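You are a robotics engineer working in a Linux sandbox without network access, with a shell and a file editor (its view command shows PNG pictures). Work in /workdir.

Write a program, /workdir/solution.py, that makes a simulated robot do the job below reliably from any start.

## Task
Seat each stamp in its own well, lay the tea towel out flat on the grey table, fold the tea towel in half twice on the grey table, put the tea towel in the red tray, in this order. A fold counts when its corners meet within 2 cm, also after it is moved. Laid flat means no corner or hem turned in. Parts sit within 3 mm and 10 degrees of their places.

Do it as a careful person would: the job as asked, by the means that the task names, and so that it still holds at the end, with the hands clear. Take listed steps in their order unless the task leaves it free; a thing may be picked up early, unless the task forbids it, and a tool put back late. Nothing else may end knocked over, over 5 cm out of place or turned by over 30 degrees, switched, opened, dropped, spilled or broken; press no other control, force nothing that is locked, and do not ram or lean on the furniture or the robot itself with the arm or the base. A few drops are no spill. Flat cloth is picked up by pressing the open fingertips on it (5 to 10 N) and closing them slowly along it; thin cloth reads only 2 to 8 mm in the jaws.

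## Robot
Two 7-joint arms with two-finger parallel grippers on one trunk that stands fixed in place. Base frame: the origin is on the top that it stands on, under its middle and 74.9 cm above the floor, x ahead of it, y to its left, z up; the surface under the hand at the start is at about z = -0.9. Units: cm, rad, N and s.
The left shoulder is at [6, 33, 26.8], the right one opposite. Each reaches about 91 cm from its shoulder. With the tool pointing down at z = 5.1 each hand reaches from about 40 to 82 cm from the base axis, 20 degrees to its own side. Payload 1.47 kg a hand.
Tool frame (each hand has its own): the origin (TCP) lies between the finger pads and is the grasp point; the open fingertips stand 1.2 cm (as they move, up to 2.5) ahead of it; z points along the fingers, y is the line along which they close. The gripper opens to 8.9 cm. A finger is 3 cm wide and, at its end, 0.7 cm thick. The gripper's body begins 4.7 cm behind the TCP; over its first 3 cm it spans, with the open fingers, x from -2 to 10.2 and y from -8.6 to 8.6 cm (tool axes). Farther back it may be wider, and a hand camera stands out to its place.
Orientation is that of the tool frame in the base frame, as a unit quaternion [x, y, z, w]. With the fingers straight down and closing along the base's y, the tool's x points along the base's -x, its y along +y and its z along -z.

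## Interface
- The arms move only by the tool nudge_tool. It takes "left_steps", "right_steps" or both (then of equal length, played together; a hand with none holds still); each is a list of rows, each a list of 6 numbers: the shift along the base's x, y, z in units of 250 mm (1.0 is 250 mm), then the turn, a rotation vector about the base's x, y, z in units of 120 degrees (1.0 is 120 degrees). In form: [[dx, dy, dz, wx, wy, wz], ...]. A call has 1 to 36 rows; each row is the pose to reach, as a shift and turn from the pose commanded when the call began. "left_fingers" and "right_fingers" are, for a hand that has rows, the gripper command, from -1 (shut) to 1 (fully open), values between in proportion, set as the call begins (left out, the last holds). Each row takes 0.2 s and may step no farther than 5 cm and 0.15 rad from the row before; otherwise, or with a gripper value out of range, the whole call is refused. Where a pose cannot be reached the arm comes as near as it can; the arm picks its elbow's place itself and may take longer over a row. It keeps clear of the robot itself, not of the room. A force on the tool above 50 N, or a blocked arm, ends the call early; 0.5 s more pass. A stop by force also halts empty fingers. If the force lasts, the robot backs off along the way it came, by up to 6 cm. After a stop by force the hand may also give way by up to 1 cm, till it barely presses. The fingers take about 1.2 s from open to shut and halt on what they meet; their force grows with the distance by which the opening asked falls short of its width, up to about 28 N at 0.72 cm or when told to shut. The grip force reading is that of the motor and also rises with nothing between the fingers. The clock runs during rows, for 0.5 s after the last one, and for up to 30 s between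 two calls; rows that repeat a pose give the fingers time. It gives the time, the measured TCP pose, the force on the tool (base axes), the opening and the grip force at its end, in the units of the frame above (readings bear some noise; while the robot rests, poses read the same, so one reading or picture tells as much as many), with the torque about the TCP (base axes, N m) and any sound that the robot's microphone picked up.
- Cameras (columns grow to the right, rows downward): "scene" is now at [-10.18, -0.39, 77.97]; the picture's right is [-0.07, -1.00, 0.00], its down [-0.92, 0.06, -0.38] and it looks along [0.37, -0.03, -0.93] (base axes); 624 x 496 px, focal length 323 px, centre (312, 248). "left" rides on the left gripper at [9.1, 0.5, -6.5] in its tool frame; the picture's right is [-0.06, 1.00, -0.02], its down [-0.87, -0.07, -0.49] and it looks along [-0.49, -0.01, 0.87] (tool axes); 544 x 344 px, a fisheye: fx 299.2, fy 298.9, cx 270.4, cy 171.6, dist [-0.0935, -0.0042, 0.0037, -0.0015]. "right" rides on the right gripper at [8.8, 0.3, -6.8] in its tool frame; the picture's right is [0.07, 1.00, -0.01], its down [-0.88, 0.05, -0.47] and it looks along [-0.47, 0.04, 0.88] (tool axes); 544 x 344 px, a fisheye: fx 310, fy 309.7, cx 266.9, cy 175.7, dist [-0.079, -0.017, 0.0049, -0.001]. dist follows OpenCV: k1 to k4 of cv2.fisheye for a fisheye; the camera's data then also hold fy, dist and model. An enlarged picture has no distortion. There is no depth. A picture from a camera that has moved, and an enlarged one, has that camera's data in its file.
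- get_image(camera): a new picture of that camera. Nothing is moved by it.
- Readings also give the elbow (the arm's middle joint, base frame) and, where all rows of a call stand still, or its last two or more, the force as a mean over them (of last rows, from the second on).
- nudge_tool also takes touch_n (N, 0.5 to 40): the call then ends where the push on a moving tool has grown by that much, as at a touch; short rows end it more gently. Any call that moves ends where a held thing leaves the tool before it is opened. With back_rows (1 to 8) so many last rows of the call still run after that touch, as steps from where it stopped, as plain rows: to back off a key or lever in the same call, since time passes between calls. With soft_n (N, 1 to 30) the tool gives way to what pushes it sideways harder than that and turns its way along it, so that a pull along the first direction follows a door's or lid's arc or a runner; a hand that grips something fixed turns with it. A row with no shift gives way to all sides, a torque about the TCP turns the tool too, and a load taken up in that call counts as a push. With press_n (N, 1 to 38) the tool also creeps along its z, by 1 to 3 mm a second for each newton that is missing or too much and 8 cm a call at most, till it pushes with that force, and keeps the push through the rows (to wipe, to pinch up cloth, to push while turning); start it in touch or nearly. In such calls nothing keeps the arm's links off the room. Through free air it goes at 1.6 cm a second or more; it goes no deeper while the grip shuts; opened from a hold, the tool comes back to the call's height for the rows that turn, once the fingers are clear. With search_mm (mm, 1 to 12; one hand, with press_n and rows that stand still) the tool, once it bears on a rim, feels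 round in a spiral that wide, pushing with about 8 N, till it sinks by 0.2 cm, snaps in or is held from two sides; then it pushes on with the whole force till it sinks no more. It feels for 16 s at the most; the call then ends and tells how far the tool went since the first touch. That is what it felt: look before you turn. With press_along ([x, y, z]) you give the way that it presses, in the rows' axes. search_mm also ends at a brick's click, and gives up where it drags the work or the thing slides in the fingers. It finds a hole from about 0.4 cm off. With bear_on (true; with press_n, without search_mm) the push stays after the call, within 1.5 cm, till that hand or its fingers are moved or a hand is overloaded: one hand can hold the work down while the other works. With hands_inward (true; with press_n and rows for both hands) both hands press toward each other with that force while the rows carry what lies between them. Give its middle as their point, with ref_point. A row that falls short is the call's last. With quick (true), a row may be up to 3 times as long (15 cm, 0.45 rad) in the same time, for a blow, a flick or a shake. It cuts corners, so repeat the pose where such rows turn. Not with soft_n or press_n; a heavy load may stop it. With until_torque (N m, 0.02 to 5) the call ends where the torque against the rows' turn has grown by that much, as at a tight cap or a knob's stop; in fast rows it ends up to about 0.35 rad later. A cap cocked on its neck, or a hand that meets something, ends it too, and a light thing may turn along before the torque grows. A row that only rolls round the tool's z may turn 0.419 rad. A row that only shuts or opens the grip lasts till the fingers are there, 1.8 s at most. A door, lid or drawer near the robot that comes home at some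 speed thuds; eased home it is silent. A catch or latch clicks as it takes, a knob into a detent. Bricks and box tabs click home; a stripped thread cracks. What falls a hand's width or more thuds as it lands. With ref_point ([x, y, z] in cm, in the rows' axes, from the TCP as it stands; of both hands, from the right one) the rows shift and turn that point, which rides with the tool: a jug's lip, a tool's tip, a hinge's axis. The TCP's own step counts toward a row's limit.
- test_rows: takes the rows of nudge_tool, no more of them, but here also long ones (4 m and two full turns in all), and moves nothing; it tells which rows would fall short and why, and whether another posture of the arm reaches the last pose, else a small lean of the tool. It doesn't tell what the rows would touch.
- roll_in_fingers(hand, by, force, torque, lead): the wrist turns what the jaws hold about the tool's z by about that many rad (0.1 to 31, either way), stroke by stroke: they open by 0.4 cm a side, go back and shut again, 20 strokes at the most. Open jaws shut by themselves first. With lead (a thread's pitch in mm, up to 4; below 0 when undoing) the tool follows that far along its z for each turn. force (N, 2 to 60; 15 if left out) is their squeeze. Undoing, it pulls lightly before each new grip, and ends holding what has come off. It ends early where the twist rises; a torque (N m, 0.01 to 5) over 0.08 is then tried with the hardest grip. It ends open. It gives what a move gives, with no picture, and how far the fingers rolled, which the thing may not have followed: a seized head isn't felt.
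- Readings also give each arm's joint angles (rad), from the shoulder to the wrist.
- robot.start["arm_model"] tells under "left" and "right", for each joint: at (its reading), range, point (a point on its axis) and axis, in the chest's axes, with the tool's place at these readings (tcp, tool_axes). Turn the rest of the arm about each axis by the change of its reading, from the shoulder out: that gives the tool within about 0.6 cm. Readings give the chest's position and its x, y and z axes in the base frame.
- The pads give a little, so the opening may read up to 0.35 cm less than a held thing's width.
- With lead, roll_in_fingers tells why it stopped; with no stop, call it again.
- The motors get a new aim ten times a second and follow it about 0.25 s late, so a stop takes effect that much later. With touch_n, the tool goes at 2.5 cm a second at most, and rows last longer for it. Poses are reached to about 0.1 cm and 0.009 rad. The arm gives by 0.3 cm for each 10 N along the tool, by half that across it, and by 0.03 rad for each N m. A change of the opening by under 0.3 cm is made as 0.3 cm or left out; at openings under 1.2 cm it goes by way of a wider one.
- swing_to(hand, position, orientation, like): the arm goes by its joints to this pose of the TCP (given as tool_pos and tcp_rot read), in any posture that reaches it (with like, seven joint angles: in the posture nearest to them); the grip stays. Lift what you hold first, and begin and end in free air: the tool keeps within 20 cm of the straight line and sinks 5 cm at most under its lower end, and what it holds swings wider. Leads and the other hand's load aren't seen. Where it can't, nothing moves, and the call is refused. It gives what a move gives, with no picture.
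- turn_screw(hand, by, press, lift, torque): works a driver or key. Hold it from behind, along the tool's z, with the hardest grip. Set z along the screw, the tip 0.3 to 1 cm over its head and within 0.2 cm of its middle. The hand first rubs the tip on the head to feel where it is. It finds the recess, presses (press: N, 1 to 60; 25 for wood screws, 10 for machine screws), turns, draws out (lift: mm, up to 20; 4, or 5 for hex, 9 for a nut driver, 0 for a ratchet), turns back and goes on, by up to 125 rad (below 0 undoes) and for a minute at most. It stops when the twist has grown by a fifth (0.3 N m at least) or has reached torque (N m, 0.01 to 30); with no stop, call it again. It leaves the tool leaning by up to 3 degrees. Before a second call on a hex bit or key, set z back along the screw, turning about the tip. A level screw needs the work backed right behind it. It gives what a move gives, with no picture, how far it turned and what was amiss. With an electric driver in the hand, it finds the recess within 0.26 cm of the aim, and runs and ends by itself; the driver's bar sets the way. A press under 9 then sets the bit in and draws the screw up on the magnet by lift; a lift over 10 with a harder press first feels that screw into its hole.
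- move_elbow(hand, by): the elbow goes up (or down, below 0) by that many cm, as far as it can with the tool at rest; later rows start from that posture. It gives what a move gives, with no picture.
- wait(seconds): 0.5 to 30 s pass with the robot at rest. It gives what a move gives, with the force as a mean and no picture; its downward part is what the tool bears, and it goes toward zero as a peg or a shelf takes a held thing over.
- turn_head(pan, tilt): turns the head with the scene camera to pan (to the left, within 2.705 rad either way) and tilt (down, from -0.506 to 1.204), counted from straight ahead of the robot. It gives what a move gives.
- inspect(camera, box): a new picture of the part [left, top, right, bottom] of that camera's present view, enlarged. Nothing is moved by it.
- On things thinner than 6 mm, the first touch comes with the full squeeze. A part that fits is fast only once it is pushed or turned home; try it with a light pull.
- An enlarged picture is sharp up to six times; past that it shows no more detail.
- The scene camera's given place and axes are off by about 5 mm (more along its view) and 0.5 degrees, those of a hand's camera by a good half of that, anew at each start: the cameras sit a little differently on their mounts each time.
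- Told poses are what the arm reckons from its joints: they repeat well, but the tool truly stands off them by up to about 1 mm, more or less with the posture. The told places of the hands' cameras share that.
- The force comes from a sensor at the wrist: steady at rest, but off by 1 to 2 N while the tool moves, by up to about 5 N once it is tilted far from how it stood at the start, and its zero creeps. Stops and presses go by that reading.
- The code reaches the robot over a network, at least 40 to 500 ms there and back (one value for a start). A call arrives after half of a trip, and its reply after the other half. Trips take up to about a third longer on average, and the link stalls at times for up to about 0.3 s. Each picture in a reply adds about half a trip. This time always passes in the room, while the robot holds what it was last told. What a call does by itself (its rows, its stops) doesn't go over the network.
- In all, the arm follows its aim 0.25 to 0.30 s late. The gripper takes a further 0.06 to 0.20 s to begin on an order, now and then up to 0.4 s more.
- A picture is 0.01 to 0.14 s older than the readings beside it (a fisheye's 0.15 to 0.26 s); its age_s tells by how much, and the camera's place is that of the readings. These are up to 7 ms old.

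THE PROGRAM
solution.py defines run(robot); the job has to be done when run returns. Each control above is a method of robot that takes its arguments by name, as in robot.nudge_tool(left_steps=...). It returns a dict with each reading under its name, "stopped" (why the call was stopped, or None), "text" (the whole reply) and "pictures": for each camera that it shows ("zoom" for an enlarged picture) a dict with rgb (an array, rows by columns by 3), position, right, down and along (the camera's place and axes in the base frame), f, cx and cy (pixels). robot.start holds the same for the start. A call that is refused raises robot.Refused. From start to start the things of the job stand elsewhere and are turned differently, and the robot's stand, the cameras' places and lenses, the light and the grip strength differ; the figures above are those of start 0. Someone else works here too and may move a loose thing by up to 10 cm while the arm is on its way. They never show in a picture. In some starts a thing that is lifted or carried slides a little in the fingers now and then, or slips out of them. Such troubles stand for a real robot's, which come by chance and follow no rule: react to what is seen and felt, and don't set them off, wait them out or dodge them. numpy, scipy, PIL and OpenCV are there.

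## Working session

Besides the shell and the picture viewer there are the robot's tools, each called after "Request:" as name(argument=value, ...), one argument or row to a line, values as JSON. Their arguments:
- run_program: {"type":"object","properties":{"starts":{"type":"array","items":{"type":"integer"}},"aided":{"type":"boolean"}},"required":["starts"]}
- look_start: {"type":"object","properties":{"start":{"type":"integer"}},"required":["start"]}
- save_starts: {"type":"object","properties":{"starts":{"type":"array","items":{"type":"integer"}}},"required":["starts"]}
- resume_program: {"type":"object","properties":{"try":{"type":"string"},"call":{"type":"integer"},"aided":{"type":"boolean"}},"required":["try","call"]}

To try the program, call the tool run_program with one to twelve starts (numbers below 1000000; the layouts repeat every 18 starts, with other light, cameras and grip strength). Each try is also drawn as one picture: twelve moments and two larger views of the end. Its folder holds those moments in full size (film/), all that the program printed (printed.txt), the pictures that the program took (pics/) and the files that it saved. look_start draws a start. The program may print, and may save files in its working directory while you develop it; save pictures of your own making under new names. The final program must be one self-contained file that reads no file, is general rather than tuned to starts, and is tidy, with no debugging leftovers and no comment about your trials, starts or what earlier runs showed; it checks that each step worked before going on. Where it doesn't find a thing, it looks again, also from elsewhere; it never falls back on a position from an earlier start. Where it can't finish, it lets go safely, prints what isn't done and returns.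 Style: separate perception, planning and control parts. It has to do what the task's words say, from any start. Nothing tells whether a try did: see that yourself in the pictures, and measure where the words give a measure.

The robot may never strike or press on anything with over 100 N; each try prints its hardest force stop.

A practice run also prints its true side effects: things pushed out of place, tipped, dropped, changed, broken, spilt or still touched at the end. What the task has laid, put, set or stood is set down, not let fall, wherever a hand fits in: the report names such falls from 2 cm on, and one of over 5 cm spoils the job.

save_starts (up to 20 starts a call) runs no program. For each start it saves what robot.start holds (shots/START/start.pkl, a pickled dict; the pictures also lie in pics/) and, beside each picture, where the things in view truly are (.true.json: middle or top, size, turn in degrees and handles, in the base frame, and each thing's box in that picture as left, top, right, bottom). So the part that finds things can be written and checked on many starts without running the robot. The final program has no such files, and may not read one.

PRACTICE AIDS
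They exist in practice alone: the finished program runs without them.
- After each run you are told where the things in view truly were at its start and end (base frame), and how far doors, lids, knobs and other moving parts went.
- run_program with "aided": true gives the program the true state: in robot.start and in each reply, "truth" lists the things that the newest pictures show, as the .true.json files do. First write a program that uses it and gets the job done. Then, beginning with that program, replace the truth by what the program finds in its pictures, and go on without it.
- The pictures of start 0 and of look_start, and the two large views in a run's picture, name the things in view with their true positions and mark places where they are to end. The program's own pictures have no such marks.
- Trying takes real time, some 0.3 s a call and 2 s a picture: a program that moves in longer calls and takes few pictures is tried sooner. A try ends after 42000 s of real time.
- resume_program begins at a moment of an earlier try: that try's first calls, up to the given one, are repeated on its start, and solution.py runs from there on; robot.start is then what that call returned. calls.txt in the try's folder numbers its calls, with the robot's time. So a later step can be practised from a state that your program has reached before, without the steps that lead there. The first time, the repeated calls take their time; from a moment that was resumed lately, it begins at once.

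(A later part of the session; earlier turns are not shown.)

```bash
cd /workdir && cat src/b_see.py src/f_plan.py
```

```text
# ======================================================================================
# Perception: cameras
# ======================================================================================

class View:
    """A picture with its camera, a pinhole or a fisheye."""

    def __init__(self, picture):
        self.rgb = np.asarray(picture["rgb"])
        self.position = np.array(picture["position"], float)
        self.axes = np.array([picture["right"], picture["down"], picture["along"]], float)
        self.focal = np.array([picture["f"], picture.get("fy", picture["f"])], float)
        self.centre = np.array([picture["cx"], picture["cy"]], float)
        self.dist = picture["dist"] if picture.get("model") == "fisheye" else None

    def corrected(self, error):
        """The same picture from a camera shifted and turned by error, in its own axes."""
        view = copy(self)
        view.position = self.position + error[:3] @ self.axes
        view.axes = Rotation.from_rotvec(error[3:]).as_matrix() @ self.axes
        return view

    def project(self, points):
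        q = (np.asarray(points, float) - self.position) @ self.axes.T
        if self.dist is None:
            return q[..., :2] / np.maximum(q[..., 2:], 1e-3) * self.focal + self.centre
        angle = np.arctan2(norm(q[..., :2]), q[..., 2])
        bent = angle * (1 + sum(k * np.minimum(angle, 1.2) ** (2 * i + 2) for i, k in enumerate(self.dist)))
        return unit(q[..., :2]) * bent[..., None] * self.focal + self.centre

    def shows(self, points, margin=2):
        pixels = self.project(points)
        return ((pixels > margin) & (pixels < np.array(self.rgb.shape[1::-1]) - 1 - margin)).all(-1)

    def slide(self, points, z):
        """Where the lines of sight through the points meet the height z."""
        sight = np.asarray(points, float) - self.position
        return self.position + sight * (z - self.position[2]) / sight[..., 2:]


class Cameras:
    """Takes enlarged pictures of places given in the base frame."""

    def __init__(self, arms):
        self.arms = arms
        self.whole = {}
        self.errors = {}      # how each camera is off on its mount, once that is measured
        self.greys = {}       # the table's colour as each camera sees it
        for name in ("scene",) + HANDS:
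            view = self.whole[name] = View(arms.call("get_image", camera=name)["pictures"][name])
            if name in HANDS:
                view.position = (view.position - arms.position(name)) @ arms.axes(name)
                view.axes = view.axes @ arms.axes(name)

    def look(self, name, centre, reach):
        """A picture of all within reach (one figure, or one each for x and y) of centre."""
        points = centre + at(direction(np.linspace(0, 2 * np.pi, 17)) * reach, 0.0)
        if name in HANDS:
            points = (points - self.arms.position(name)) @ self.arms.axes(name)
        whole = self.whole[name]
        pixels, size = whole.project(points), np.array(whole.rgb.shape[1::-1])
        low = np.clip(pixels.min(0), 0, size - 40)
        high = np.clip(pixels.max(0), low + 40, size)
        box = [int(v) for v in (*low, *high)]
        view = View(self.arms.call("inspect", camera=name, box=box)["pictures"]["zoom"])
        return view.corrected(self.errors.get(name, np.zeros(6)))

    def plan(self, name, centre, reach, cell):
        """The same as a plan. Wide views renew the table's colour, close ones rely on it."""
        plan = Plan(self.look(name, centre, reach), centre, reach, cell, self.greys.get(name), cell > 0.06)
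        self.greys.setdefault(name, plan.grey)
        return plan


class Plan:
    """A picture laid onto a level plane: rows run along x, columns along y.

    yellow and red are colour ratios counted from the table's grey, so that shade and the
    camera's cast drop out.
    """

    def __init__(self, view, centre, reach, cell, grey=None, renew=True):
        self.view, self.cell, self.z = view, cell, centre[2]
        self.low, high = centre[:2] - reach, centre[:2] + reach
        ticks = [np.arange(self.low[i], high[i], cell) for i in (0, 1)]
        self.xy = np.stack(np.meshgrid(*ticks, indexing="ij"), -1)
        points = at(self.xy, self.z)
        pixels = view.project(points).astype(np.float32)
        smooth = cv2.GaussianBlur(view.rgb.astype(np.float32), (0, 0), 0.6)
        self.rgb = cv2.remap(smooth, pixels[..., 0], pixels[..., 1], cv2.INTER_LINEAR)
        self.light = self.rgb.max(-1)
        self.shown = view.shows(points)
        self.seen = self.shown & (self.light > 45)
        yellow, red = chroma(self.rgb)
        self.grey = self._commonest_grey(yellow, red, grey) if renew or grey is None else grey
        self.yellow, self.red = yellow - self.grey[0], red - self.grey[1]

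    def _commonest_grey(self, yellow, red, expected):
        pale = self.seen & (np.abs(yellow) < 0.4) & (np.abs(red) < 0.25) & (self.light < 250)
        if expected is not None:
            pale &= np.abs(yellow - expected[0]) < 0.022
        if pale.sum() < 200:
            return expected or (0.0, 0.0)
        counts, edges = np.histogram(yellow[pale], 160, (-0.4, 0.4))
        peak = edges[ndi.gaussian_filter1d(counts.astype(float), 1).argmax()] + 0.0025
        near = pale & (np.abs(yellow - peak) < 0.015)
        return np.median(yellow[near]), np.median(red[near])

    def sample(self, image, points):
        index = (np.asarray(points)[..., :2] - self.low) / self.cell
        values = ndi.map_coordinates(image.astype(np.float32), index.reshape(-1, 2).T, order=1)
        return values.reshape(index.shape[:-1])

    def grown(self, mask, by):
        """The mask widened by that many cm, or narrowed if below 0."""
        if by < 0:
            return ~self.grown(~mask, -by)
        away = cv2.distanceTransform((~mask).astype(np.uint8), cv2.DIST_L2, 5)
        return away <= max(1.0, by / self.cell)

    def opened(self, mask, by):
        return self.grown(self.grown(mask, -by), by)

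    def closed(self, mask, by):
        return self.grown(self.grown(mask, by), -by)

    def area(self, mask):
        return mask.sum() * self.cell ** 2

    def outline(self, mask, spacing=0.1):
        """The anticlockwise outline of the mask's largest part."""
        contours = cv2.findContours(mask.astype(np.uint8), cv2.RETR_EXTERNAL, cv2.CHAIN_APPROX_NONE)[0]
        line = max(contours, key=cv2.contourArea)[:, 0, ::-1] * self.cell + self.low
        line = ndi.gaussian_filter1d(line, 1.0, axis=0, mode="wrap")
        return resampled(line if cross(line, np.roll(line, -1, 0)).sum() > 0 else line[::-1], spacing)

    def parts(self, mask, least, most=np.inf):
        """The mask's connected parts whose area lies between these bounds."""
        labels = ndi.label(mask)[0]
        areas = np.bincount(labels.ravel()) * self.cell ** 2
        return [labels == i for i in range(1, len(areas)) if least < areas[i] < most]

    def blurred(self, image, by):
        return cv2.GaussianBlur(image.astype(np.float32), (0, 0), by / self.cell)


def chroma(rgb):
    log = np.log(rgb + 4.0)
    return (log[..., 0] + log[..., 1]) / 2 - log[..., 2], log[..., 0] - log[..., 1]


def resampled(loop, spacing):
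    loop = np.vstack([loop, loop[:1]])
    along = np.r_[0, np.cumsum(norm(np.diff(loop, axis=0)))]
    ticks = np.arange(0, along[-1], spacing)
    return np.c_[np.interp(ticks, along, loop[:, 0]), np.interp(ticks, along, loop[:, 1])]


def largest(mask, weight=None):
    labels, count = ndi.label(mask)
    if count == 0:
        return mask
    return labels == 1 + np.argmax(ndi.sum(mask if weight is None else weight, labels, range(1, count + 1)))


def hull(mask):
    if not mask.any():
        return mask
    corners = cv2.convexHull(np.argwhere(mask)[:, ::-1].astype(np.int32))
    return cv2.fillConvexPoly(np.zeros(mask.shape, np.uint8), corners, 1) > 0


class Box(namedtuple("Box", "centre size yaw")):
    """A level rectangle; size[0] is its extent along yaw, which lies within 45 degrees of x."""

    @classmethod
    def around(cls, points):
        centre, size, degrees = cv2.minAreaRect(np.asarray(points, np.float32))
        swapped = round(degrees / 90) % 2
        return cls(np.array(centre), np.array(size[::-1] if swapped else size),
                   np.radians(degrees - 90 * round(degrees / 90)))

    def point(self, ahead, left):
        """The point at those fractions (-1 to 1) of the half extents."""
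        return self.centre + turned(self.size / 2 * (ahead, left), self.yaw)

    def corners(self):
        return np.array([self.point(*f) for f in ((1, 1), (-1, 1), (-1, -1), (1, -1))])

    def depth(self, points):
        """How far the points lie inside."""
        return (self.size / 2 - np.abs(turned(np.asarray(points)[..., :2] - self.centre, -self.yaw))).min(-1)

    def edge(self, ahead):
        """The far (1) or near (-1) edge, with the inside as its positive side."""
        return Line(self.point(ahead, 0), -ahead * direction(self.yaw))


# ======================================================================================
# Perception: table, tray and towel
# ======================================================================================

TABLE_DEPTH = 78.0


def bare_table(plan):
    grey = plan.seen & (np.abs(plan.yellow) < 0.03) & (np.abs(plan.red) < 0.04)
    return largest(plan.opened(plan.closed(grey, plan.cell), 0.6))


def find_table(plan):
    """The table's top, from its far edge and its ends."""
    bare = bare_table(plan)
    rim = plan.xy[bare & (np.cumsum(bare[::-1], 0)[::-1] == 1)]
    yaws = np.arange(-0.3, 0.3, 0.002)
    depths = direction(yaws) @ rim.T
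    middles = np.median(depths, 1)
    best = np.exp(-((depths - middles[:, None]) / 0.4) ** 2).sum(1).argmax()
    right, left = np.percentile(turned(plan.xy[bare], -yaws[best])[:, 1], (0.1, 99.9))
    centre = turned((middles[best] - TABLE_DEPTH / 2, (left + right) / 2), yaws[best])
    return Box(centre, np.array([TABLE_DEPTH, left - right]), yaws[best])


def tray_mask(plan):
    broad = plan.opened(plan.red > 0.45, 3.0)
    return plan.grown(broad, 1.6) & (plan.red > 0.3)


def towel_mask(plan, allowed):
    """The cream cloth with its coloured print, told from the grey by tint and brightness."""
    allowed = allowed & plan.seen
    cream = plan.opened(allowed & (plan.yellow > 0.04) & (plan.yellow < 0.25) & (np.abs(plan.red) < 0.1), 0.4)
    if not cream.any():
        return cream
    tint = np.hypot(np.where(plan.yellow > 0, plan.yellow, 0.4 * plan.yellow), 0.6 * plan.red)
    bright = np.log(plan.rgb.mean(-1) + 4)
    bare = plan.closed(allowed & (tint < 0.025) & (plan.light < 248), plan.cell) & ~plan.grown(cream, 2.5)

    def spread(image):
        small = cv2.resize(image.astype(np.float32), None, fx=plan.cell, fy=plan.cell, interpolation=cv2.INTER_AREA)
        return cv2.GaussianBlur(small, (0, 0), 5)

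    usual = bright[bare].mean() if bare.any() else bright.max()
    ground = cv2.resize((spread(bright * bare) + 1e-4 * usual) / (spread(bare) + 1e-4), bright.shape[::-1])
    score = tint / 0.045 + np.clip((bright - ground - 0.04) / 0.12, -0.3, 0.75) + 0.5 * (plan.light > 250)
    mask = plan.closed(plan.opened(allowed & (score > 1), plan.cell), 0.25)
    return ndi.binary_fill_holes(largest(mask, cream))


class Corner(namedtuple("Corner", "tip short long score")):
    """A point of the towel's outline, the ways along its two hems, and how true a corner it is."""

    @property
    def outward(self):
        return -unit(self.short + self.long)

    @property
    def hand(self):
        """The hand on whose side it lies once its short hem is the one nearest to the robot."""
        return "left" if cross(self.short, self.long) > 0 else "right"


def stripe_score(plan, tip, short, long):
    """Likeness (up to 1) to the two red stripes that run beside a short hem."""
    depth, along = np.arange(0.4, 4.4, 0.1), np.arange(0.4, 2.5, 0.3)[:, None]
    red = np.clip(plan.sample(plan.red, tip + short * along[..., None] + long * depth[:, None]), 0, 0.6)
    red, best = red - red.mean(), 0.0
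    for shift in np.arange(-0.4, 0.41, 0.1):
        for scale in (0.85, 0.93, 1.0):
            for slope in (-0.2, -0.1, 0.0, 0.1, 0.2):
                x = (depth - shift - slope * (along - 0.8)) / scale
                model = np.exp(-((x - 1.95) / 0.27) ** 2) + np.exp(-((x - 3.12) / 0.27) ** 2)
                best = max(best, (model * red).mean() / model.std() / (red.std() + 0.01))
    return best


def find_corners(plan, outline):
    ahead, behind = np.roll(outline, -20, 0) - outline, np.roll(outline, 20, 0) - outline
    angle = np.arctan2(cross(ahead, behind), (ahead * behind).sum(1)) % (2 * np.pi)
    corners = []
    for i in np.flatnonzero((angle == ndi.minimum_filter1d(angle, 41, mode="wrap")) & (angle < 2.25)):
        tip, hems = outline[i], []
        for way in (1, -1):
            points = outline[(i + way * np.arange(4, 36)) % len(outline)]
            middle = points.mean(0)
            along = np.linalg.svd(points - middle)[2][0]
            hems.append((middle, along * np.sign(along @ (middle - tip))))
        (m1, d1), (m2, d2) = hems
        if abs(cross(d1, d2)) > 0.3:
            meeting = m1 + d1 * cross(m2 - m1, d2) / cross(d1, d2)
            tip = meeting if norm(meeting - tip) < 0.7 else tip
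        either = [Corner(tip, a, b, stripe_score(plan, tip, a, b)) for a, b in ((d1, d2), (d2, d1))]
        corners.append(max(either, key=lambda c: c.score))
    return corners


# ======================================================================================
# Planning
# ======================================================================================

CAMERA = np.array([9.0, 0.0, -6.7])       # about where a hand's camera sits in its tool frame
GRASP_HEIGHT = TIP + 0.55                 # of the TCP over a stamp's face


def viewpoint(hand, target, distance, slant, yaw=0.0, lean=(0.0, 0.0)):
    """The pose from which the hand's camera sees the target, slant rad off the fingers' direction."""
    sight = CAMERA + distance * np.array([-np.sin(slant), 0.0, np.cos(slant)])
    position = target - tool_axes(yaw, lean) @ sight
    for _ in range(6):
        position = (position + target - tool_axes(yaw, lean + reach_lean(hand, position)) @ sight) / 2
    return Pose(position, yaw, lean)


def free_spot(plan, free, near):
    """A point with free table all around it, close to near."""
    room = np.minimum(ndi.distance_transform_edt(free) * plan.cell, 6) - 0.1 * norm(plan.xy - near)
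    return plan.xy[np.unravel_index(room.argmax(), room.shape)]


class Hold(namedtuple("Hold", "hand offset axes")):
    """The tool's position and axes as seen from the face of the stamp that it holds."""

    def pose(self, face, rise=0.0):
        """The tool's pose that has the stamp at face, or so much above it."""
        return exact_pose(self.hand, face.centre + face.axes @ (self.offset + rise * UP), face.axes @ self.axes)

    def face(self, position, axes, scale):
        """Where the stamp is while the tool stands so."""
        own = axes @ self.axes.T
        return Face(position - own @ self.offset, *yaw_and_lean(own * (1, -1, -1)), scale, 0.0)


def plan_hold(hand, shape, stamp, well):
    """How to hold the stamp so that the wrist turns least, and which of its like yaws counts."""
    turn = wrap(well.yaw - stamp.yaw, shape.period)
    yaw = turn - np.clip(turn, -1.6, 1.6)
    lean = direction(yaw) * (direction(yaw) @ reach_lean(hand, well.centre))
    hold = Hold(hand, GRASP_HEIGHT * UP, well.axes.T @ tool_axes(yaw, well.lean + lean))
    return hold, stamp._replace(yaw=well.yaw - turn)


def low_detour(start, goal, knobs):
    """The turning point of a short way that takes a stamp past all knobs, or None."""
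    ticks = np.arange(-12, 12.1, 1.0)
    turns = (start + goal) / 2 + np.stack(np.meshgrid(ticks, ticks), -1).reshape(-1, 2)
    turns = turns[turns[:, 0] >= min(start[0], goal[0])]
    shares = np.linspace(0, 1, 30)[:, None, None]
    ways = np.concatenate([start + (turns - start) * shares, goal + (turns - goal) * shares])
    room = np.min([np.full(len(turns), 4.4)] + [norm(ways - knob).min(0) for knob in knobs], 0)
    best = np.argmax(room - 0.02 * (norm(turns - start) + norm(turns - goal)))
    return turns[best] if room[best] > 3.6 else None
```

```bash
cd /workdir && cat src/c_stamps.py
```

```text
# ======================================================================================
# Perception: stamps and wells
# ======================================================================================

class Shape:
    """The outline of a well of the usual size, about the axis of its stamp's knob."""

    def __init__(self, name, polygon, symmetry, colour):
        self.name, self.period, self.colour = name, 2 * np.pi / symmetry, np.array(colour)
        self.perimeter = norm(polygon - np.roll(polygon, 1, 0)).sum()
        self.area = abs(cross(polygon, np.roll(polygon, 1, 0)).sum()) / 2
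        inside = cv2.fillPoly(np.zeros((801, 801), np.uint8), [np.int32(polygon[:, ::-1] * 1600 + 6400)], 1, shift=4)
        field = ndi.distance_transform_edt(1 - inside) - ndi.distance_transform_edt(inside) + inside
        self._field = ndi.gaussian_filter(field / 100, 1.5)

    def distance(self, points):
        """How far the points lie outside the outline."""
        return ndi.map_coordinates(self._field, np.moveaxis(points * 100 + 400, -1, 0), order=1, mode="nearest")


def regular(radii):
    return direction(np.arange(len(radii)) * 2 * np.pi / len(radii)) * np.array(radii)[:, None]


HALF_HEART = np.array([[1.94, 0], [0.11, 1.65], [-0.71, 1.96], [-1.43, 1.66], [-1.77, 0.97], [-1.59, 0.37], [-1.24, 0]])
SHAPES = (
    Shape("round", regular([1.8] * 48), 48, (0.36, 0.8)),
    Shape("triangle", regular([2.32] * 3), 3, (0.15, -0.33)),
    Shape("star", regular([2.11, 1.17] * 5), 5, (0.72, 0.1)),
    Shape("heart", np.vstack([HALF_HEART, HALF_HEART[-2:0:-1] * (1, -1)]), 1, (0.07, 0.35)),
    Shape("hexagon", regular([2.024] * 6), 6, (-0.27, -0.48)),
    Shape("square", regular([2.213] * 4), 4, (-0.46, -0.24)),
)
WOOD = np.array([0.46, 0.22])
OTHER_COLOURS = [WOOD, (0.62, 0.36), (0.26, 0.2), (0.0, 0.0)]
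PLAY = 0.07           # a stamp's outline lies this far inside that of its well
BASE_HEIGHT = 1.25    # from a stamp's foot to its coloured face
KNOB_HEIGHT = 2.55    # from there to its top

Sighting = namedtuple("Sighting", "camera points")


class Face(namedtuple("Face", "centre yaw lean scale support")):
    """Where a well's mouth or a stamp's coloured face is, and the share of its outline that was seen."""

    @property
    def axes(self):
        return tool_axes(self.yaw, self.lean) * (1, -1, -1)

    @property
    def up(self):
        return self.axes[:, 2]

    def meet(self, camera, points):
        """Where the lines of sight through the points meet the face's plane."""
        sight, up = points - camera, self.up
        return camera + sight * ((self.centre - camera) @ up / (sight @ up))[..., None]

    def misses(self, shape, sighting, play):
        own = (self.meet(*sighting) - self.centre) @ self.axes[:, :2]
        return (shape.distance(own / self.scale) + play) * self.scale


def match_face(shape, sighting, scale, play, reach):
    """A first guess at the level face whose outline passes through most of the points."""
    points = sighting.points[::1 + len(sighting.points) // 90]
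    middle = np.array(cv2.minEnclosingCircle(points[:, :2].astype(np.float32))[0])
    ticks = np.arange(-reach, reach + 0.01, 0.1)
    centres = middle + np.stack(np.meshgrid(ticks, ticks), -1).reshape(-1, 2)
    yaws = np.arange(0, shape.period, 0.09)
    misses = np.array([shape.distance(turned(points[:, :2] - centres[:, None], -yaw) / scale) + play for yaw in yaws])
    scores = (np.exp(-(misses / 0.1) ** 2) - 0.5 * (misses > 0.2)).sum(-1)
    i, j = np.unravel_index(scores.argmax(), scores.shape)
    return Face(at(centres[j], points[0, 2]), yaws[i], np.zeros(2), scale, 0.0)


def fit_face(shape, sightings, guess, play, height=0.001, lean=0.001, scale=0.001):
    """Refine a guess on outlines seen from one or more places; the last three are its uncertainties."""
    def face(v):
        return Face(guess.centre + v[:3], guess.yaw + v[3], guess.lean + v[4:6], guess.scale + v[6], 0.0)

    def misses(v):
        return np.concatenate([face(v).misses(shape, sighting, play) for sighting in sightings])

    def residuals(v, tolerance):
        m = misses(v)
        return np.r_[m / np.hypot(1, m / tolerance) / 0.06, v / (9, 9, height, 0.3, lean, lean, scale)]

    values = np.zeros(7)
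    for tolerance in (0.12, 0.04):
        values = least_squares(residuals, values, args=(tolerance,), method="lm", max_nfev=400, xtol=1e-5).x
    seen = (np.abs(misses(values)) < 0.035).sum() * 0.05 / len(sightings)
    return face(values)._replace(support=seen / shape.perimeter / guess.scale)


def holder_middle(plan, allowed):
    warm = allowed & plan.seen & (plan.yellow > 0.17) & (plan.red > 0.09) & (plan.red < 0.33)
    wood = largest(plan.opened(plan.closed(warm, 0.4), 3.0))
    return plan.xy[wood].mean(0) if wood.any() else None


def find_wells(plan, holder=None):
    """The empty wells that are in full view, by shape: in the holder's top if that is known, else level."""
    warm = plan.shown & (plan.yellow + plan.red > 0.2)
    top = ndi.maximum_filter(plan.blurred(plan.light * warm, 0.3), int(4.5 / plan.cell))
    wood = plan.grown(warm & (plan.light > 0.6 * top), -0.1)
    level = plan.blurred(plan.light * wood, 0.5) / (plan.blurred(wood, 0.5) + 1e-9)
    dark = plan.shown & (warm | ~plan.seen) & ((plan.light < 0.74 * level) | ~plan.grown(wood, 0.5))
    wells = {}
    for part in plan.parts(plan.opened(dark, 0.06), 5, 15):
        sighting = Sighting(plan.view.position, at(plan.outline(part, 0.05), plan.z))
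        fits = []
        for shape in SHAPES:
            scale = np.sqrt(plan.area(part) / shape.area)
            if 0.85 < scale < 1.15:
                guess = match_face(shape, sighting, scale, plan.cell / 2, 0.2)
                fits.append((np.abs(guess.misses(shape, sighting, plan.cell / 2)).mean(), shape, guess))
        if fits:
            _, shape, guess = min(fits, key=lambda fit: fit[0])
            if holder:
                guess = guess._replace(centre=holder.meet(sighting.camera, guess.centre), lean=holder.lean)
            well = fit_face(shape, [sighting], guess, plan.cell / 2, scale=0.1)
            if well.support > 0.7 and np.abs(well.misses(shape, sighting, plan.cell / 2)).mean() < 0.05:
                wells[shape] = well
    return wells


def colour_classes(plan):
    """For each cell the index of the nearest colour: those of the stamps first, then wood and the rest."""
    colours = [shape.colour for shape in SHAPES] + OTHER_COLOURS
    nearest = np.argmin([np.hypot(plan.yellow - yellow, plan.red - red) for yellow, red in colours], 0)
    return np.where(plan.seen, nearest, -1)


def find_stamps(plan, allowed, scale):
    """The stamps in a wide view. The towel's print has their colours, but cream around it and no knob."""
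    classes = colour_classes(plan)
    wood = plan.opened(plan.seen & (plan.yellow > 0.27) & (plan.red > 0.05) & (plan.red < 0.42), 0.3)
    cream = plan.opened((plan.yellow > 0.05) & (plan.yellow < 0.22) & (np.abs(plan.red) < 0.08), 0.25)
    likely = (plan.blurred(wood, 1.0) > 0.03) & (plan.blurred(cream & allowed, 1.0) < 0.15)
    stamps = {}
    for i, shape in enumerate(SHAPES):
        mask = plan.opened(allowed & (classes == i), 0.15)
        strength = plan.blurred(mask * unlike_wood(plan, shape) ** 2, 1.1) * likely
        place = at(plan.xy[np.unravel_index(strength.argmax(), strength.shape)], plan.z)
        sighting = sight_stamp(Plan(plan.view, place, 3.5, 0.04, plan.grey, False), shape)
        if strength.max() > 0.008 and sighting:
            face = fit_face(shape, [sighting], match_face(shape, sighting, scale, PLAY, 0.8), PLAY, lean=0.1, scale=0.03)
            if face.support > 0.2:
                stamps[shape] = face
    return stamps


def unlike_wood(plan, shape):
    return (np.dstack([plan.yellow, plan.red]) - WOOD) @ unit(shape.colour - WOOD)


def sight_stamp(plan, shape):
    """The outline of what is seen of the stamp's coloured face, or None."""
    rough = plan.opened(colour_classes(plan) == SHAPES.index(shape), 0.08)
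    if plan.area(rough) < 0.6:
        return None
    purity, colours = unlike_wood(plan, shape), plan.blurred(np.dstack([plan.yellow, plan.red]), 0.015)
    own = np.median(colours[rough & (purity >= np.sort(purity[rough])[-int(1.5 / plan.cell ** 2):][0])], 0)
    mask = plan.seen & (norm(colours - own) < 0.09 + 0.11 * norm(own))
    parts = plan.parts(plan.opened(plan.closed(mask, 0.03), 0.05), 0.25)
    if not parts:
        return None
    return Sighting(plan.view.position, at(np.vstack([plan.outline(part, 0.05) for part in parts]), plan.z))


def calibrate(sightings):
    """From wells seen in several views of one camera: its error on its mount, and where the wells are."""
    shapes = [shape for shape in SHAPES if sum(shape in wells for _, wells in sightings) > 1]
    marks = [(view, shapes.index(shape), view.project(well.centre))
             for view, wells in sightings for shape, well in wells.items() if shape in shapes]

    def residuals(v):
        places = v[6:].reshape(-1, 3)
        misses = [(view.corrected(v[:6]).project(places[i]) - pixel) / view.focal / 0.0015 for view, i, pixel in marks]
        return np.r_[np.ravel(misses), v[:3] / 0.25, v[3:6] / 0.005]

    start = [np.mean([wells[shape].centre for _, wells in sightings if shape in wells], 0) for shape in shapes]
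    fit = least_squares(residuals, np.r_[np.zeros(6), np.ravel(start)])
    return fit.x[:6], dict(zip(shapes, fit.x[6:].reshape(-1, 3))), np.sqrt(np.mean(fit.fun ** 2))


def holder_face(places, sightings, error):
    """The holder's top, through the mouths of its wells."""
    points = np.array(list(places.values()))
    lengthwise, _, normal = np.linalg.svd(points - points.mean(0))[2]
    scales = [well.scale * (view.corrected(error).position - places[shape])[2] / (view.position - well.centre)[2]
              for view, wells in sightings for shape, well in wells.items() if shape in places]
    yaw = wrap(heading(lengthwise) + np.pi / 2, np.pi)
    return Face(points.mean(0), yaw, -normal[:2] / normal[2], np.median(scales), 1.0)
```

```bash
cd /workdir && cat src/h_job.py dev/dbg.py dev/e12.py dev/b.sh
```

```text
# ======================================================================================
# The job: getting to know the workplace
# ======================================================================================

class Bench:
    """The robot at its table, and what it has found out about both."""

    def __init__(self, robot):
        self.arms = Arms(robot)
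        self.cameras = Cameras(self.arms)
        self.table = None     # its outline
        self.board = None     # the outline of the board under the stamp holder
        self.z = 0.0          # the table's height

    def over(self, p, height):
        return at(p, self.z + height)

    def park(self, hands=HANDS):
        self.arms.move({hand: Pose(self.over((46, 30 * SIDE[hand]), 24), 0.6 * SIDE[hand]) for hand in hands})

    def overview(self, camera="scene"):
        return self.cameras.plan(camera, self.over((38, 0), 0), np.array([34, 70]), 0.25)

    def get_to_know(self):
        self.park()
        plan = self.overview()
        bare = bare_table(plan)
        if plan.area(bare) < 1000:
            raise Setback("the table is not in sight")
        self.table = find_table(plan)
        self.arms.wall = self.table.edge(-1)
        holder = holder_middle(plan, self.table.depth(plan.xy) > 1)
        if holder is not None:
            bare &= np.abs(plan.xy[..., 1] - holder[1]) > 13
        spot = free_spot(plan, bare, (28, -14))
        for hand in HANDS:
            own = self.overview(hand)
            where = plan.grown(bare, -3) & own.seen & (own.light > 0.7 * np.median(own.light[bare & own.seen]))
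            self.cameras.greys[hand] = tuple(np.median(chroma(own.rgb[where]), 1))
        self._feel_table("right", spot)

    def _feel_table(self, hand, spot):
        arms = self.arms
        arms.move({hand: [Pose(self.over(spot, height), azimuth(hand, spot)) for height in (14, TIP + 1.5)]}, opening=0)
        if not arms.shift([hand], -4 * UP, step=0.2, touch_n=3):
            raise Setback("the table was not felt")
        self.z = (arms.position(hand) + TIP * arms.axes(hand)[:, 2])[2]
        arms.go(hand, self.over(spot, 14))


# ======================================================================================
# The job: the stamps
# ======================================================================================

class Stamps:
    """Seats each stamp in its well, with the right hand."""

    HAND = "right"

    def __init__(self, bench):
        self.bench, self.arms, self.cameras = bench, bench.arms, bench.cameras
        self.holder = None    # its top face
        self.wells = {}
        self.seated = set()

    def run(self):
        self._measure_holder()
        failures = dict.fromkeys(SHAPES, 0)
        while max(failures.values()) < 5:
            stamps = self._survey()
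            empty = self._look_at_wells()
            self.seated = {shape for shape in self.seated if shape not in empty}
            waiting = [shape for shape in stamps if shape in self.wells and shape not in self.seated]
            if not waiting:
                break
            shape, knobs = self._choose(waiting, stamps, empty, failures)
            try:
                self._seat(shape, self._pick(shape, stamps[shape]), knobs)
                self.seated.add(shape)
            except Setback:
                failures[shape] += 1
            self._let_go()
        if len(self.seated) < len(SHAPES):
            raise Setback("not seated: " + ", ".join(shape.name for shape in SHAPES if shape not in self.seated))

    def _view(self, target, distance, slant, reach, cell, yaw=0.0, lean=(0.0, 0.0), opening=FULL_OPENING):
        self.arms.move({self.HAND: viewpoint(self.HAND, target, distance, slant, yaw, lean)}, opening=opening)
        return self.cameras.plan(self.HAND, target, reach, cell)

    def _wide_views(self, first):
        """Plans of the table around first and then of the rest of it, with the cells that lie on it."""
        for target in (first, (32, -35), (48, -15), (48, -52), (28, -12), (25, -52), (42, 8)):
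            plan = self._view(self.bench.over(target, 2), 36, 0.36, np.array([17, 23]), 0.1)
            yield plan, self.bench.table.depth(plan.xy) > -1

    def _measure_holder(self):
        """See the wells from all sides; that tells where they are and how the camera sits."""
        plan = self.bench.overview()
        middle = holder_middle(plan, self.bench.table.depth(plan.xy) > 1)
        for plan, on_table in self._wide_views((40, -35) if middle is None else middle):
            middle = holder_middle(plan, on_table)
            if middle is None:
                continue
            sightings = []
            for distance, yaw, lean in ((25, -1.7, (0, 0)), (22, 0, (0, 0.45)), (19, 0, (0, 0)), (32, 0, (-0.4, 0)),
                                        (22, 0, (0, -0.45)), (25, 1.7, (0, 0))):
                close = self._view(self.bench.over(middle, 2), distance, 0.35, 10.5, 0.04, yaw, lean)
                sightings.append((close.view, find_wells(close)))
            if sum(len(wells) > 2 for _, wells in sightings) < 4:
                continue
            error, places, misfit = calibrate(sightings)
            if misfit < 2:
                self.cameras.errors[self.HAND] = error
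                self.holder = holder_face(places, sightings, error)
                return
        raise Setback("the stamp holder was not found")

    def _survey(self):
        stamps = {}
        for plan, on_table in self._wide_views(self.holder.centre[:2] + 11 * direction(self.holder.yaw)):
            middle = holder_middle(plan, on_table)
            if not stamps and middle is not None and norm(middle - self.holder.centre[:2]) > 3:
                self.holder = self.holder._replace(centre=at(middle, self.holder.centre[2]))
            stamps = {**find_stamps(plan, on_table, self.holder.scale), **stamps}
            if all(shape in stamps or shape in self.seated for shape in SHAPES):
                break
        return stamps

    def _look_at_wells(self):
        wells = find_wells(self._view(self.holder.centre, 22, 0.3, 10.5, 0.04), self.holder)
        self.wells.update(wells)
        return wells

    def _choose(self, waiting, stamps, empty, failures):
        """The next stamp, best one for a near well that can be carried low, and the knobs in its way."""
        def knobs(shape):
            faces = {**stamps, **{other: self.wells[other] for other in self.seated}}
            return [face.centre[:2] for other, face in faces.items() if other is not shape]

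        def trouble(shape):
            well = self.wells[shape].centre
            hemmed_in = low_detour(stamps[shape].centre[:2], well[:2], knobs(shape)) is None
            ahead, aside = (well - self.holder.centre) @ self.holder.axes[:, :2]
            return failures[shape], shape not in empty, hemmed_in, ahead + 0.3 * abs(aside)

        shape = min(waiting, key=trouble)
        return shape, knobs(shape)

    def _pick(self, shape, stamp):
        """Look at the stamp from above and from the side, and take it by its knob."""
        arms, hand, scale = self.arms, self.HAND, self.holder.scale
        hold, stamp = plan_hold(hand, shape, stamp, self.wells[shape])
        above = sight_stamp(self._view(stamp.centre, 16, 0.2, 3.5, 0.02, hold.pose(stamp).yaw, opening=3.4), shape)
        if above is None:
            raise Setback("the stamp has gone")
        seen = fit_face(shape, [above], match_face(shape, above, scale, PLAY, 0.5), PLAY, height=0.5, lean=0.1)
        seen = seen._replace(yaw=stamp.yaw + wrap(seen.yaw - stamp.yaw, shape.period))
        arms.move({hand: hold.pose(seen._replace(lean=np.zeros(2)), 3.6)})
        aside = sight_stamp(self.cameras.plan(hand, seen.centre, 3.2, 0.02), shape)
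        stamp = aside and fit_face(shape, [above, aside], seen, PLAY, height=0.5, lean=0.3, scale=0.01)
        if not stamp or min(np.mean(np.abs(stamp.misses(shape, s, PLAY)) < 0.05) for s in (above, aside)) < 0.25:
            raise Setback("the stamp has moved")
        if norm(stamp.lean) < 0.1:
            stamp = fit_face(shape, [above, aside], stamp._replace(lean=np.zeros(2)), PLAY, height=0.5, scale=0.01)
        arms.move({hand: hold.pose(stamp, 2.9)}, step=2)
        if arms.move({hand: hold.pose(stamp)}, step=0.5, touch_n=5):
            raise Setback("the fingers met something")
        arms.stay([hand], 0)
        self._check_hold()
        return hold

    def _check_hold(self):
        if not 0.9 < self.arms.opening(self.HAND) < 2.2:
            raise Setback("the stamp is not in the fingers")

    def _held_face(self, hold):
        return hold.face(self.arms.position(self.HAND), self.arms.axes(self.HAND), self.holder.scale)

    def _seen_hold(self, shape, hold, height):
        """How the stamp sits in the fingers now; height is the uncertainty of its height."""
        expected = self._held_face(hold)
        sighting = sight_stamp(self.cameras.plan(self.HAND, expected.centre, 3.2, 0.02), shape)
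        face = sighting and fit_face(shape, [sighting], expected, PLAY, height=height, lean=0.01, scale=0.01)
        if not face or face.support < 0.15:
            raise Setback("the stamp has shifted in the fingers")
        return Hold(self.HAND, (self.arms.position(self.HAND) - face.centre) @ face.axes,
                    face.axes.T @ self.arms.axes(self.HAND))

    def _carry(self, hold, well, knobs):
        """Take the stamp to just over its well, as low as the other stamps allow."""
        start, rise = self._held_face(hold), BASE_HEIGHT * well.scale + 0.8
        turn = low_detour(start.centre[:2], well.centre[:2], knobs)
        z = max(well.centre[2] + rise, start.centre[2] + 1.2) + (KNOB_HEIGHT * well.scale + 0.5 if turn is None else 0)
        way = [start._replace(centre=at(start.centre, z), lean=well.lean), well._replace(centre=at(well.centre, z))]
        if turn is not None:
            way.insert(1, well._replace(centre=at(turn, z)))
        self.arms.move({self.HAND: [hold.pose(start, 0.7)] + [hold.pose(face) for face in way] + [hold.pose(well, rise)]},
                       step=1.8)
        self._check_hold()

    def _seat(self, shape, hold, knobs):
        arms, hand, well = self.arms, self.HAND, self.wells[shape]
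        on_rim = BASE_HEIGHT * well.scale
        self._carry(hold, well, knobs)
        seen = self._seen_hold(shape, hold, 0.02)
        log("HOLD", shape.name, (seen.offset - hold.offset) @ hold.axes, np.degrees(Rotation.from_matrix(hold.axes.T @ seen.axes).as_rotvec()))
        for attempt in range(3):
            arms.move({hand: hold.pose(well, -0.3)}, step=0.2, touch_n=3)
            f = self._held_face(hold); depth = on_rim - (f.centre - well.centre) @ well.up
            log("DOWN", shape.name, attempt, round(depth, 2), f.centre - well.centre, arms.force(hand), arms.opening(hand))
            if depth < 0.5 and attempt:
                r = arms.stay([hand], rows=2, press_n=6, search_mm=4, press_along=[0, 0, -1])
                f = self._held_face(hold); depth = on_rim - (f.centre - well.centre) @ well.up
                log("SEARCH", round(depth, 2), f.centre - well.centre, r, arms.readings["text"].split("\n")[-1])
            if depth > 0.5:
                return
            arms.move({hand: hold.pose(well, on_rim + 0.4)})
            hold = self._seen_hold(shape, hold, 0.02)
            arms.move({hand: hold.pose(well, on_rim + 0.4)})
        raise Setback("the stamp does not go in")

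    def _let_go(self):
        """Set down what is still held, open and rise."""
        arms, hand = self.arms, self.HAND
        if arms.squeeze(hand) > 2 and arms.opening(hand) > 0.5 and arms.force(hand)[2] < 1.5:
            arms.shift([hand], -7 * UP, step=0.3, touch_n=3)
        arms.stay([hand], 3.0)
        arms.go(hand, arms.position(hand) + 4 * UP, step=2)



# ---- dev wrappers
import builtins, pickle, traceback, time as _time
_log = open("log.txt", "a")
np.set_printoptions(precision=2, suppress=True, linewidth=200)
_S = dict(n=0, truth={}, t=0, views=[], tag="")
def log(*a): builtins.print(f"[{_S['n']} t={_S['t']:.0f}]", *a, file=_log, flush=True)
def _keep(r):
    for t in r.get("truth") or []: _S["truth"][(t["name"], "top" in t)] = t
def thing(name, top=None):
    T = _S["truth"]
    return T.get((name, bool(top))) or T.get((name, not top))
_call0 = Arms.call
def _call(self, name, **k):
    if _S["n"] == 0: _keep(self.robot.start)
    before = {a: b for a, b in self.readings.items() if a.startswith(("left", "right"))}
    r = _call0(self, name, **k)
    if "left_tool_pos" in r:
        with open("moves.pkl", "ab") as f: pickle.dump(dict(n=_S["n"] + 1, name=name, args=k, before=before, after={a: b for a, b in r.items() if a.startswith(("left", "right", "t", "stopped")) and a != "truth"}), f)
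    _S["n"] += 1; _keep(r); _S["t"] = r.get("t", _S["t"])
    if r.get("stopped") and "touch_n" not in k: log("  STOP", r["stopped"])
    if name == "inspect":
        p = dict(r["pictures"]["zoom"]); p["rgb"] = cv2.imencode(".png", np.asarray(p["rgb"]))[1]
        st = [f.name for f in traceback.extract_stack()[-7:-2]]
        p.update(n=_S["n"], cam=k["camera"], truth={a[0]: b for a, b in _S["truth"].items()}, stack=st, tag=_S["tag"],
                 readings={a: b for a, b in self.readings.items() if a.startswith(("left", "right"))})
        with open("views.pkl", "ab") as f: pickle.dump(p, f)
    return r
Arms.call = _call
_move0 = Arms.move
def _move(self, routes, *a, **k):
    s = _move0(self, routes, *a, **k)
    if not s and "press_n" not in k:
        for h, r in routes.items():
            g = r if isinstance(r, Pose) else r[-1]
            if norm(self.position(h) - g.position) > 0.6 or (g.yaw is not None and abs(wrap(self.yaw(h) - g.yaw)) > 0.1):
                log("  SHORT", h, np.array(g.position), g.yaw, "at", self.position(h), round(self.yaw(h), 2), traceback.extract_stack()[-2].name, traceback.extract_stack()[-3].name)
    return s
Arms.move = _move
def towel_log(tag):
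    t = thing("tea towel")
    if t: log(tag, "TRUE", t["own_corners"], t["lies_open"], t["top_z"])
_init0 = Arms.__init__
def _init(self, robot):
    if "arm_model" not in robot.start:
        r = dict(robot.wait(seconds=0.5)); r["arm_model"] = {'left': {'at': [0.65747, 0.05568, 0.19268, 1.67936, -0.0096, 1.40621, -2.29179], 'range': [[-3.05433, 3.05433], [-2.02458, 2.05949], [-3.05433, 3.05433], [-0.05236, 3.15905], [-3.05433, 3.05433], [-1.65806, 3.10669], [-3.05433, 3.05433]], 'point': [[6.0, 33.0, 0.0], [6.0, 33.0, 0.0], [7.29, 32.0, 29.26], [10.75, 28.06, 28.97], [33.91, 1.74, 31.05], [33.91, 1.74, 31.05], [38.91, -3.99, 21.36]], 'axis': [[0.0, 0.0, -1.0], [0.6111, 0.7916, 0.0], [-0.0441, 0.0341, -0.9984], [0.7511, 0.6601, -0.0107], [-0.65, 0.7423, 0.1626], [0.7522, 0.6589, -0.0012], [0.0001, 0.0017, 1.0]], 'slides': [False, False, False, False, False, False, False], 'tcp': [38.91, -4.01, 6.38], 'tool_axes': [[-1.0, 0.0016, 0.0001], [0.0016, 1.0, -0.0017], [-0.0001, -0.0017, -1.0]]}, 'right': {'at': [-1.01508, -0.46391, 0.53756, 2.215, 0.23824, 1.33954, 2.56092], 'range': [[-3.05433, 3.05433], [-2.02458, 2.05949], [-3.05433, 3.05433], [-0.05236, 3.15905], [-3.05433, 3.05433], [-1.65806, 3.10669], [-3.05433, 3.05433]], 'point': [[6.0, -33.0, 0.0], [6.0, -33.0, 0.0], [-0.92, -21.86, 26.21], [3.49, -23.87, 28.22], [33.81, -41.58, 27.69], [33.81, -41.58, 27.69], [40.16, -45.75, 17.99]], 'axis': [[0.0, 0.0, 1.0], [0.8495, 0.5276, 0.0], [-0.2361, 0.3802, 0.8943], [0.4881, 0.8422, -0.2291], [0.8137, -0.5341, -0.2296], [0.5488, 0.8359, 0.0005], [-0.0001, 0.0007, -1.0]], 'slides': [False, False, False, False, False, False, False], 'tcp': [40.16, -45.74, 3.01], 'tool_axes': [[-1.0, 0.0002, 0.0001], [0.0002, 1.0, 0.0007], [-0.0001, 0.0007, -1.0]]}}
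        robot.start.update(r)
    _init0(self, robot)
Arms.__init__ = _init

NAMES=dict(star='yellow star stamp',triangle='green triangle stamp',round='red round stamp',square='blue square stamp',hexagon='teal hexagon stamp',heart='pink heart stamp')
def _sb(self, *a):
    Exception.__init__(self, *a); log("SETBACK", *a, [f.name for f in traceback.extract_stack()[-4:-1]])
Setback.__init__ = _sb
def run(robot):
    b = Bench(robot); b.get_to_know(); t = thing("grey table", 1); log("table z err", b.z - t["top"][2], b.cameras.greys)
    s = Stamps(b)
    m0 = s._measure_holder
    def m():
        m0(); h = thing("wooden stamp holder"); e = b.cameras.errors["right"]; log("CAL", e[:3], np.degrees(e[3:]), "holder err", s.holder.centre - h["centre"] - UP * h["size"][2] / 2, "scale", round(s.holder.scale / h["size"][0] * 17, 3), "tilt", np.degrees(s.holder.lean), h["tilt"], "yaw", round(np.degrees(s.holder.yaw) - h["yaw"] + 90, 1))
    s._measure_holder = m
    p0 = s._pick
    def p(shape, stamp):
        _S["tag"] = shape.name; t = thing(NAMES[shape.name]); h = p0(shape, stamp); f = s._held_face(h)
        log("PICK", shape.name, "err", f.centre + f.up * (1.9 - BASE_HEIGHT) * f.scale - t["centre"], "tilt", round(np.degrees(norm(f.lean))), t["tilt"], b.arms.opening("right"), b.arms.squeeze("right"), b.arms.force("right")); return h
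    s._pick = p
    s.run(); log("DONE")
cd /workdir; cat src/*.py dev/dbg.py "$@" > solution.py && python3 -c "
import ast;ast.parse(open('solution.py').read())"; date
```

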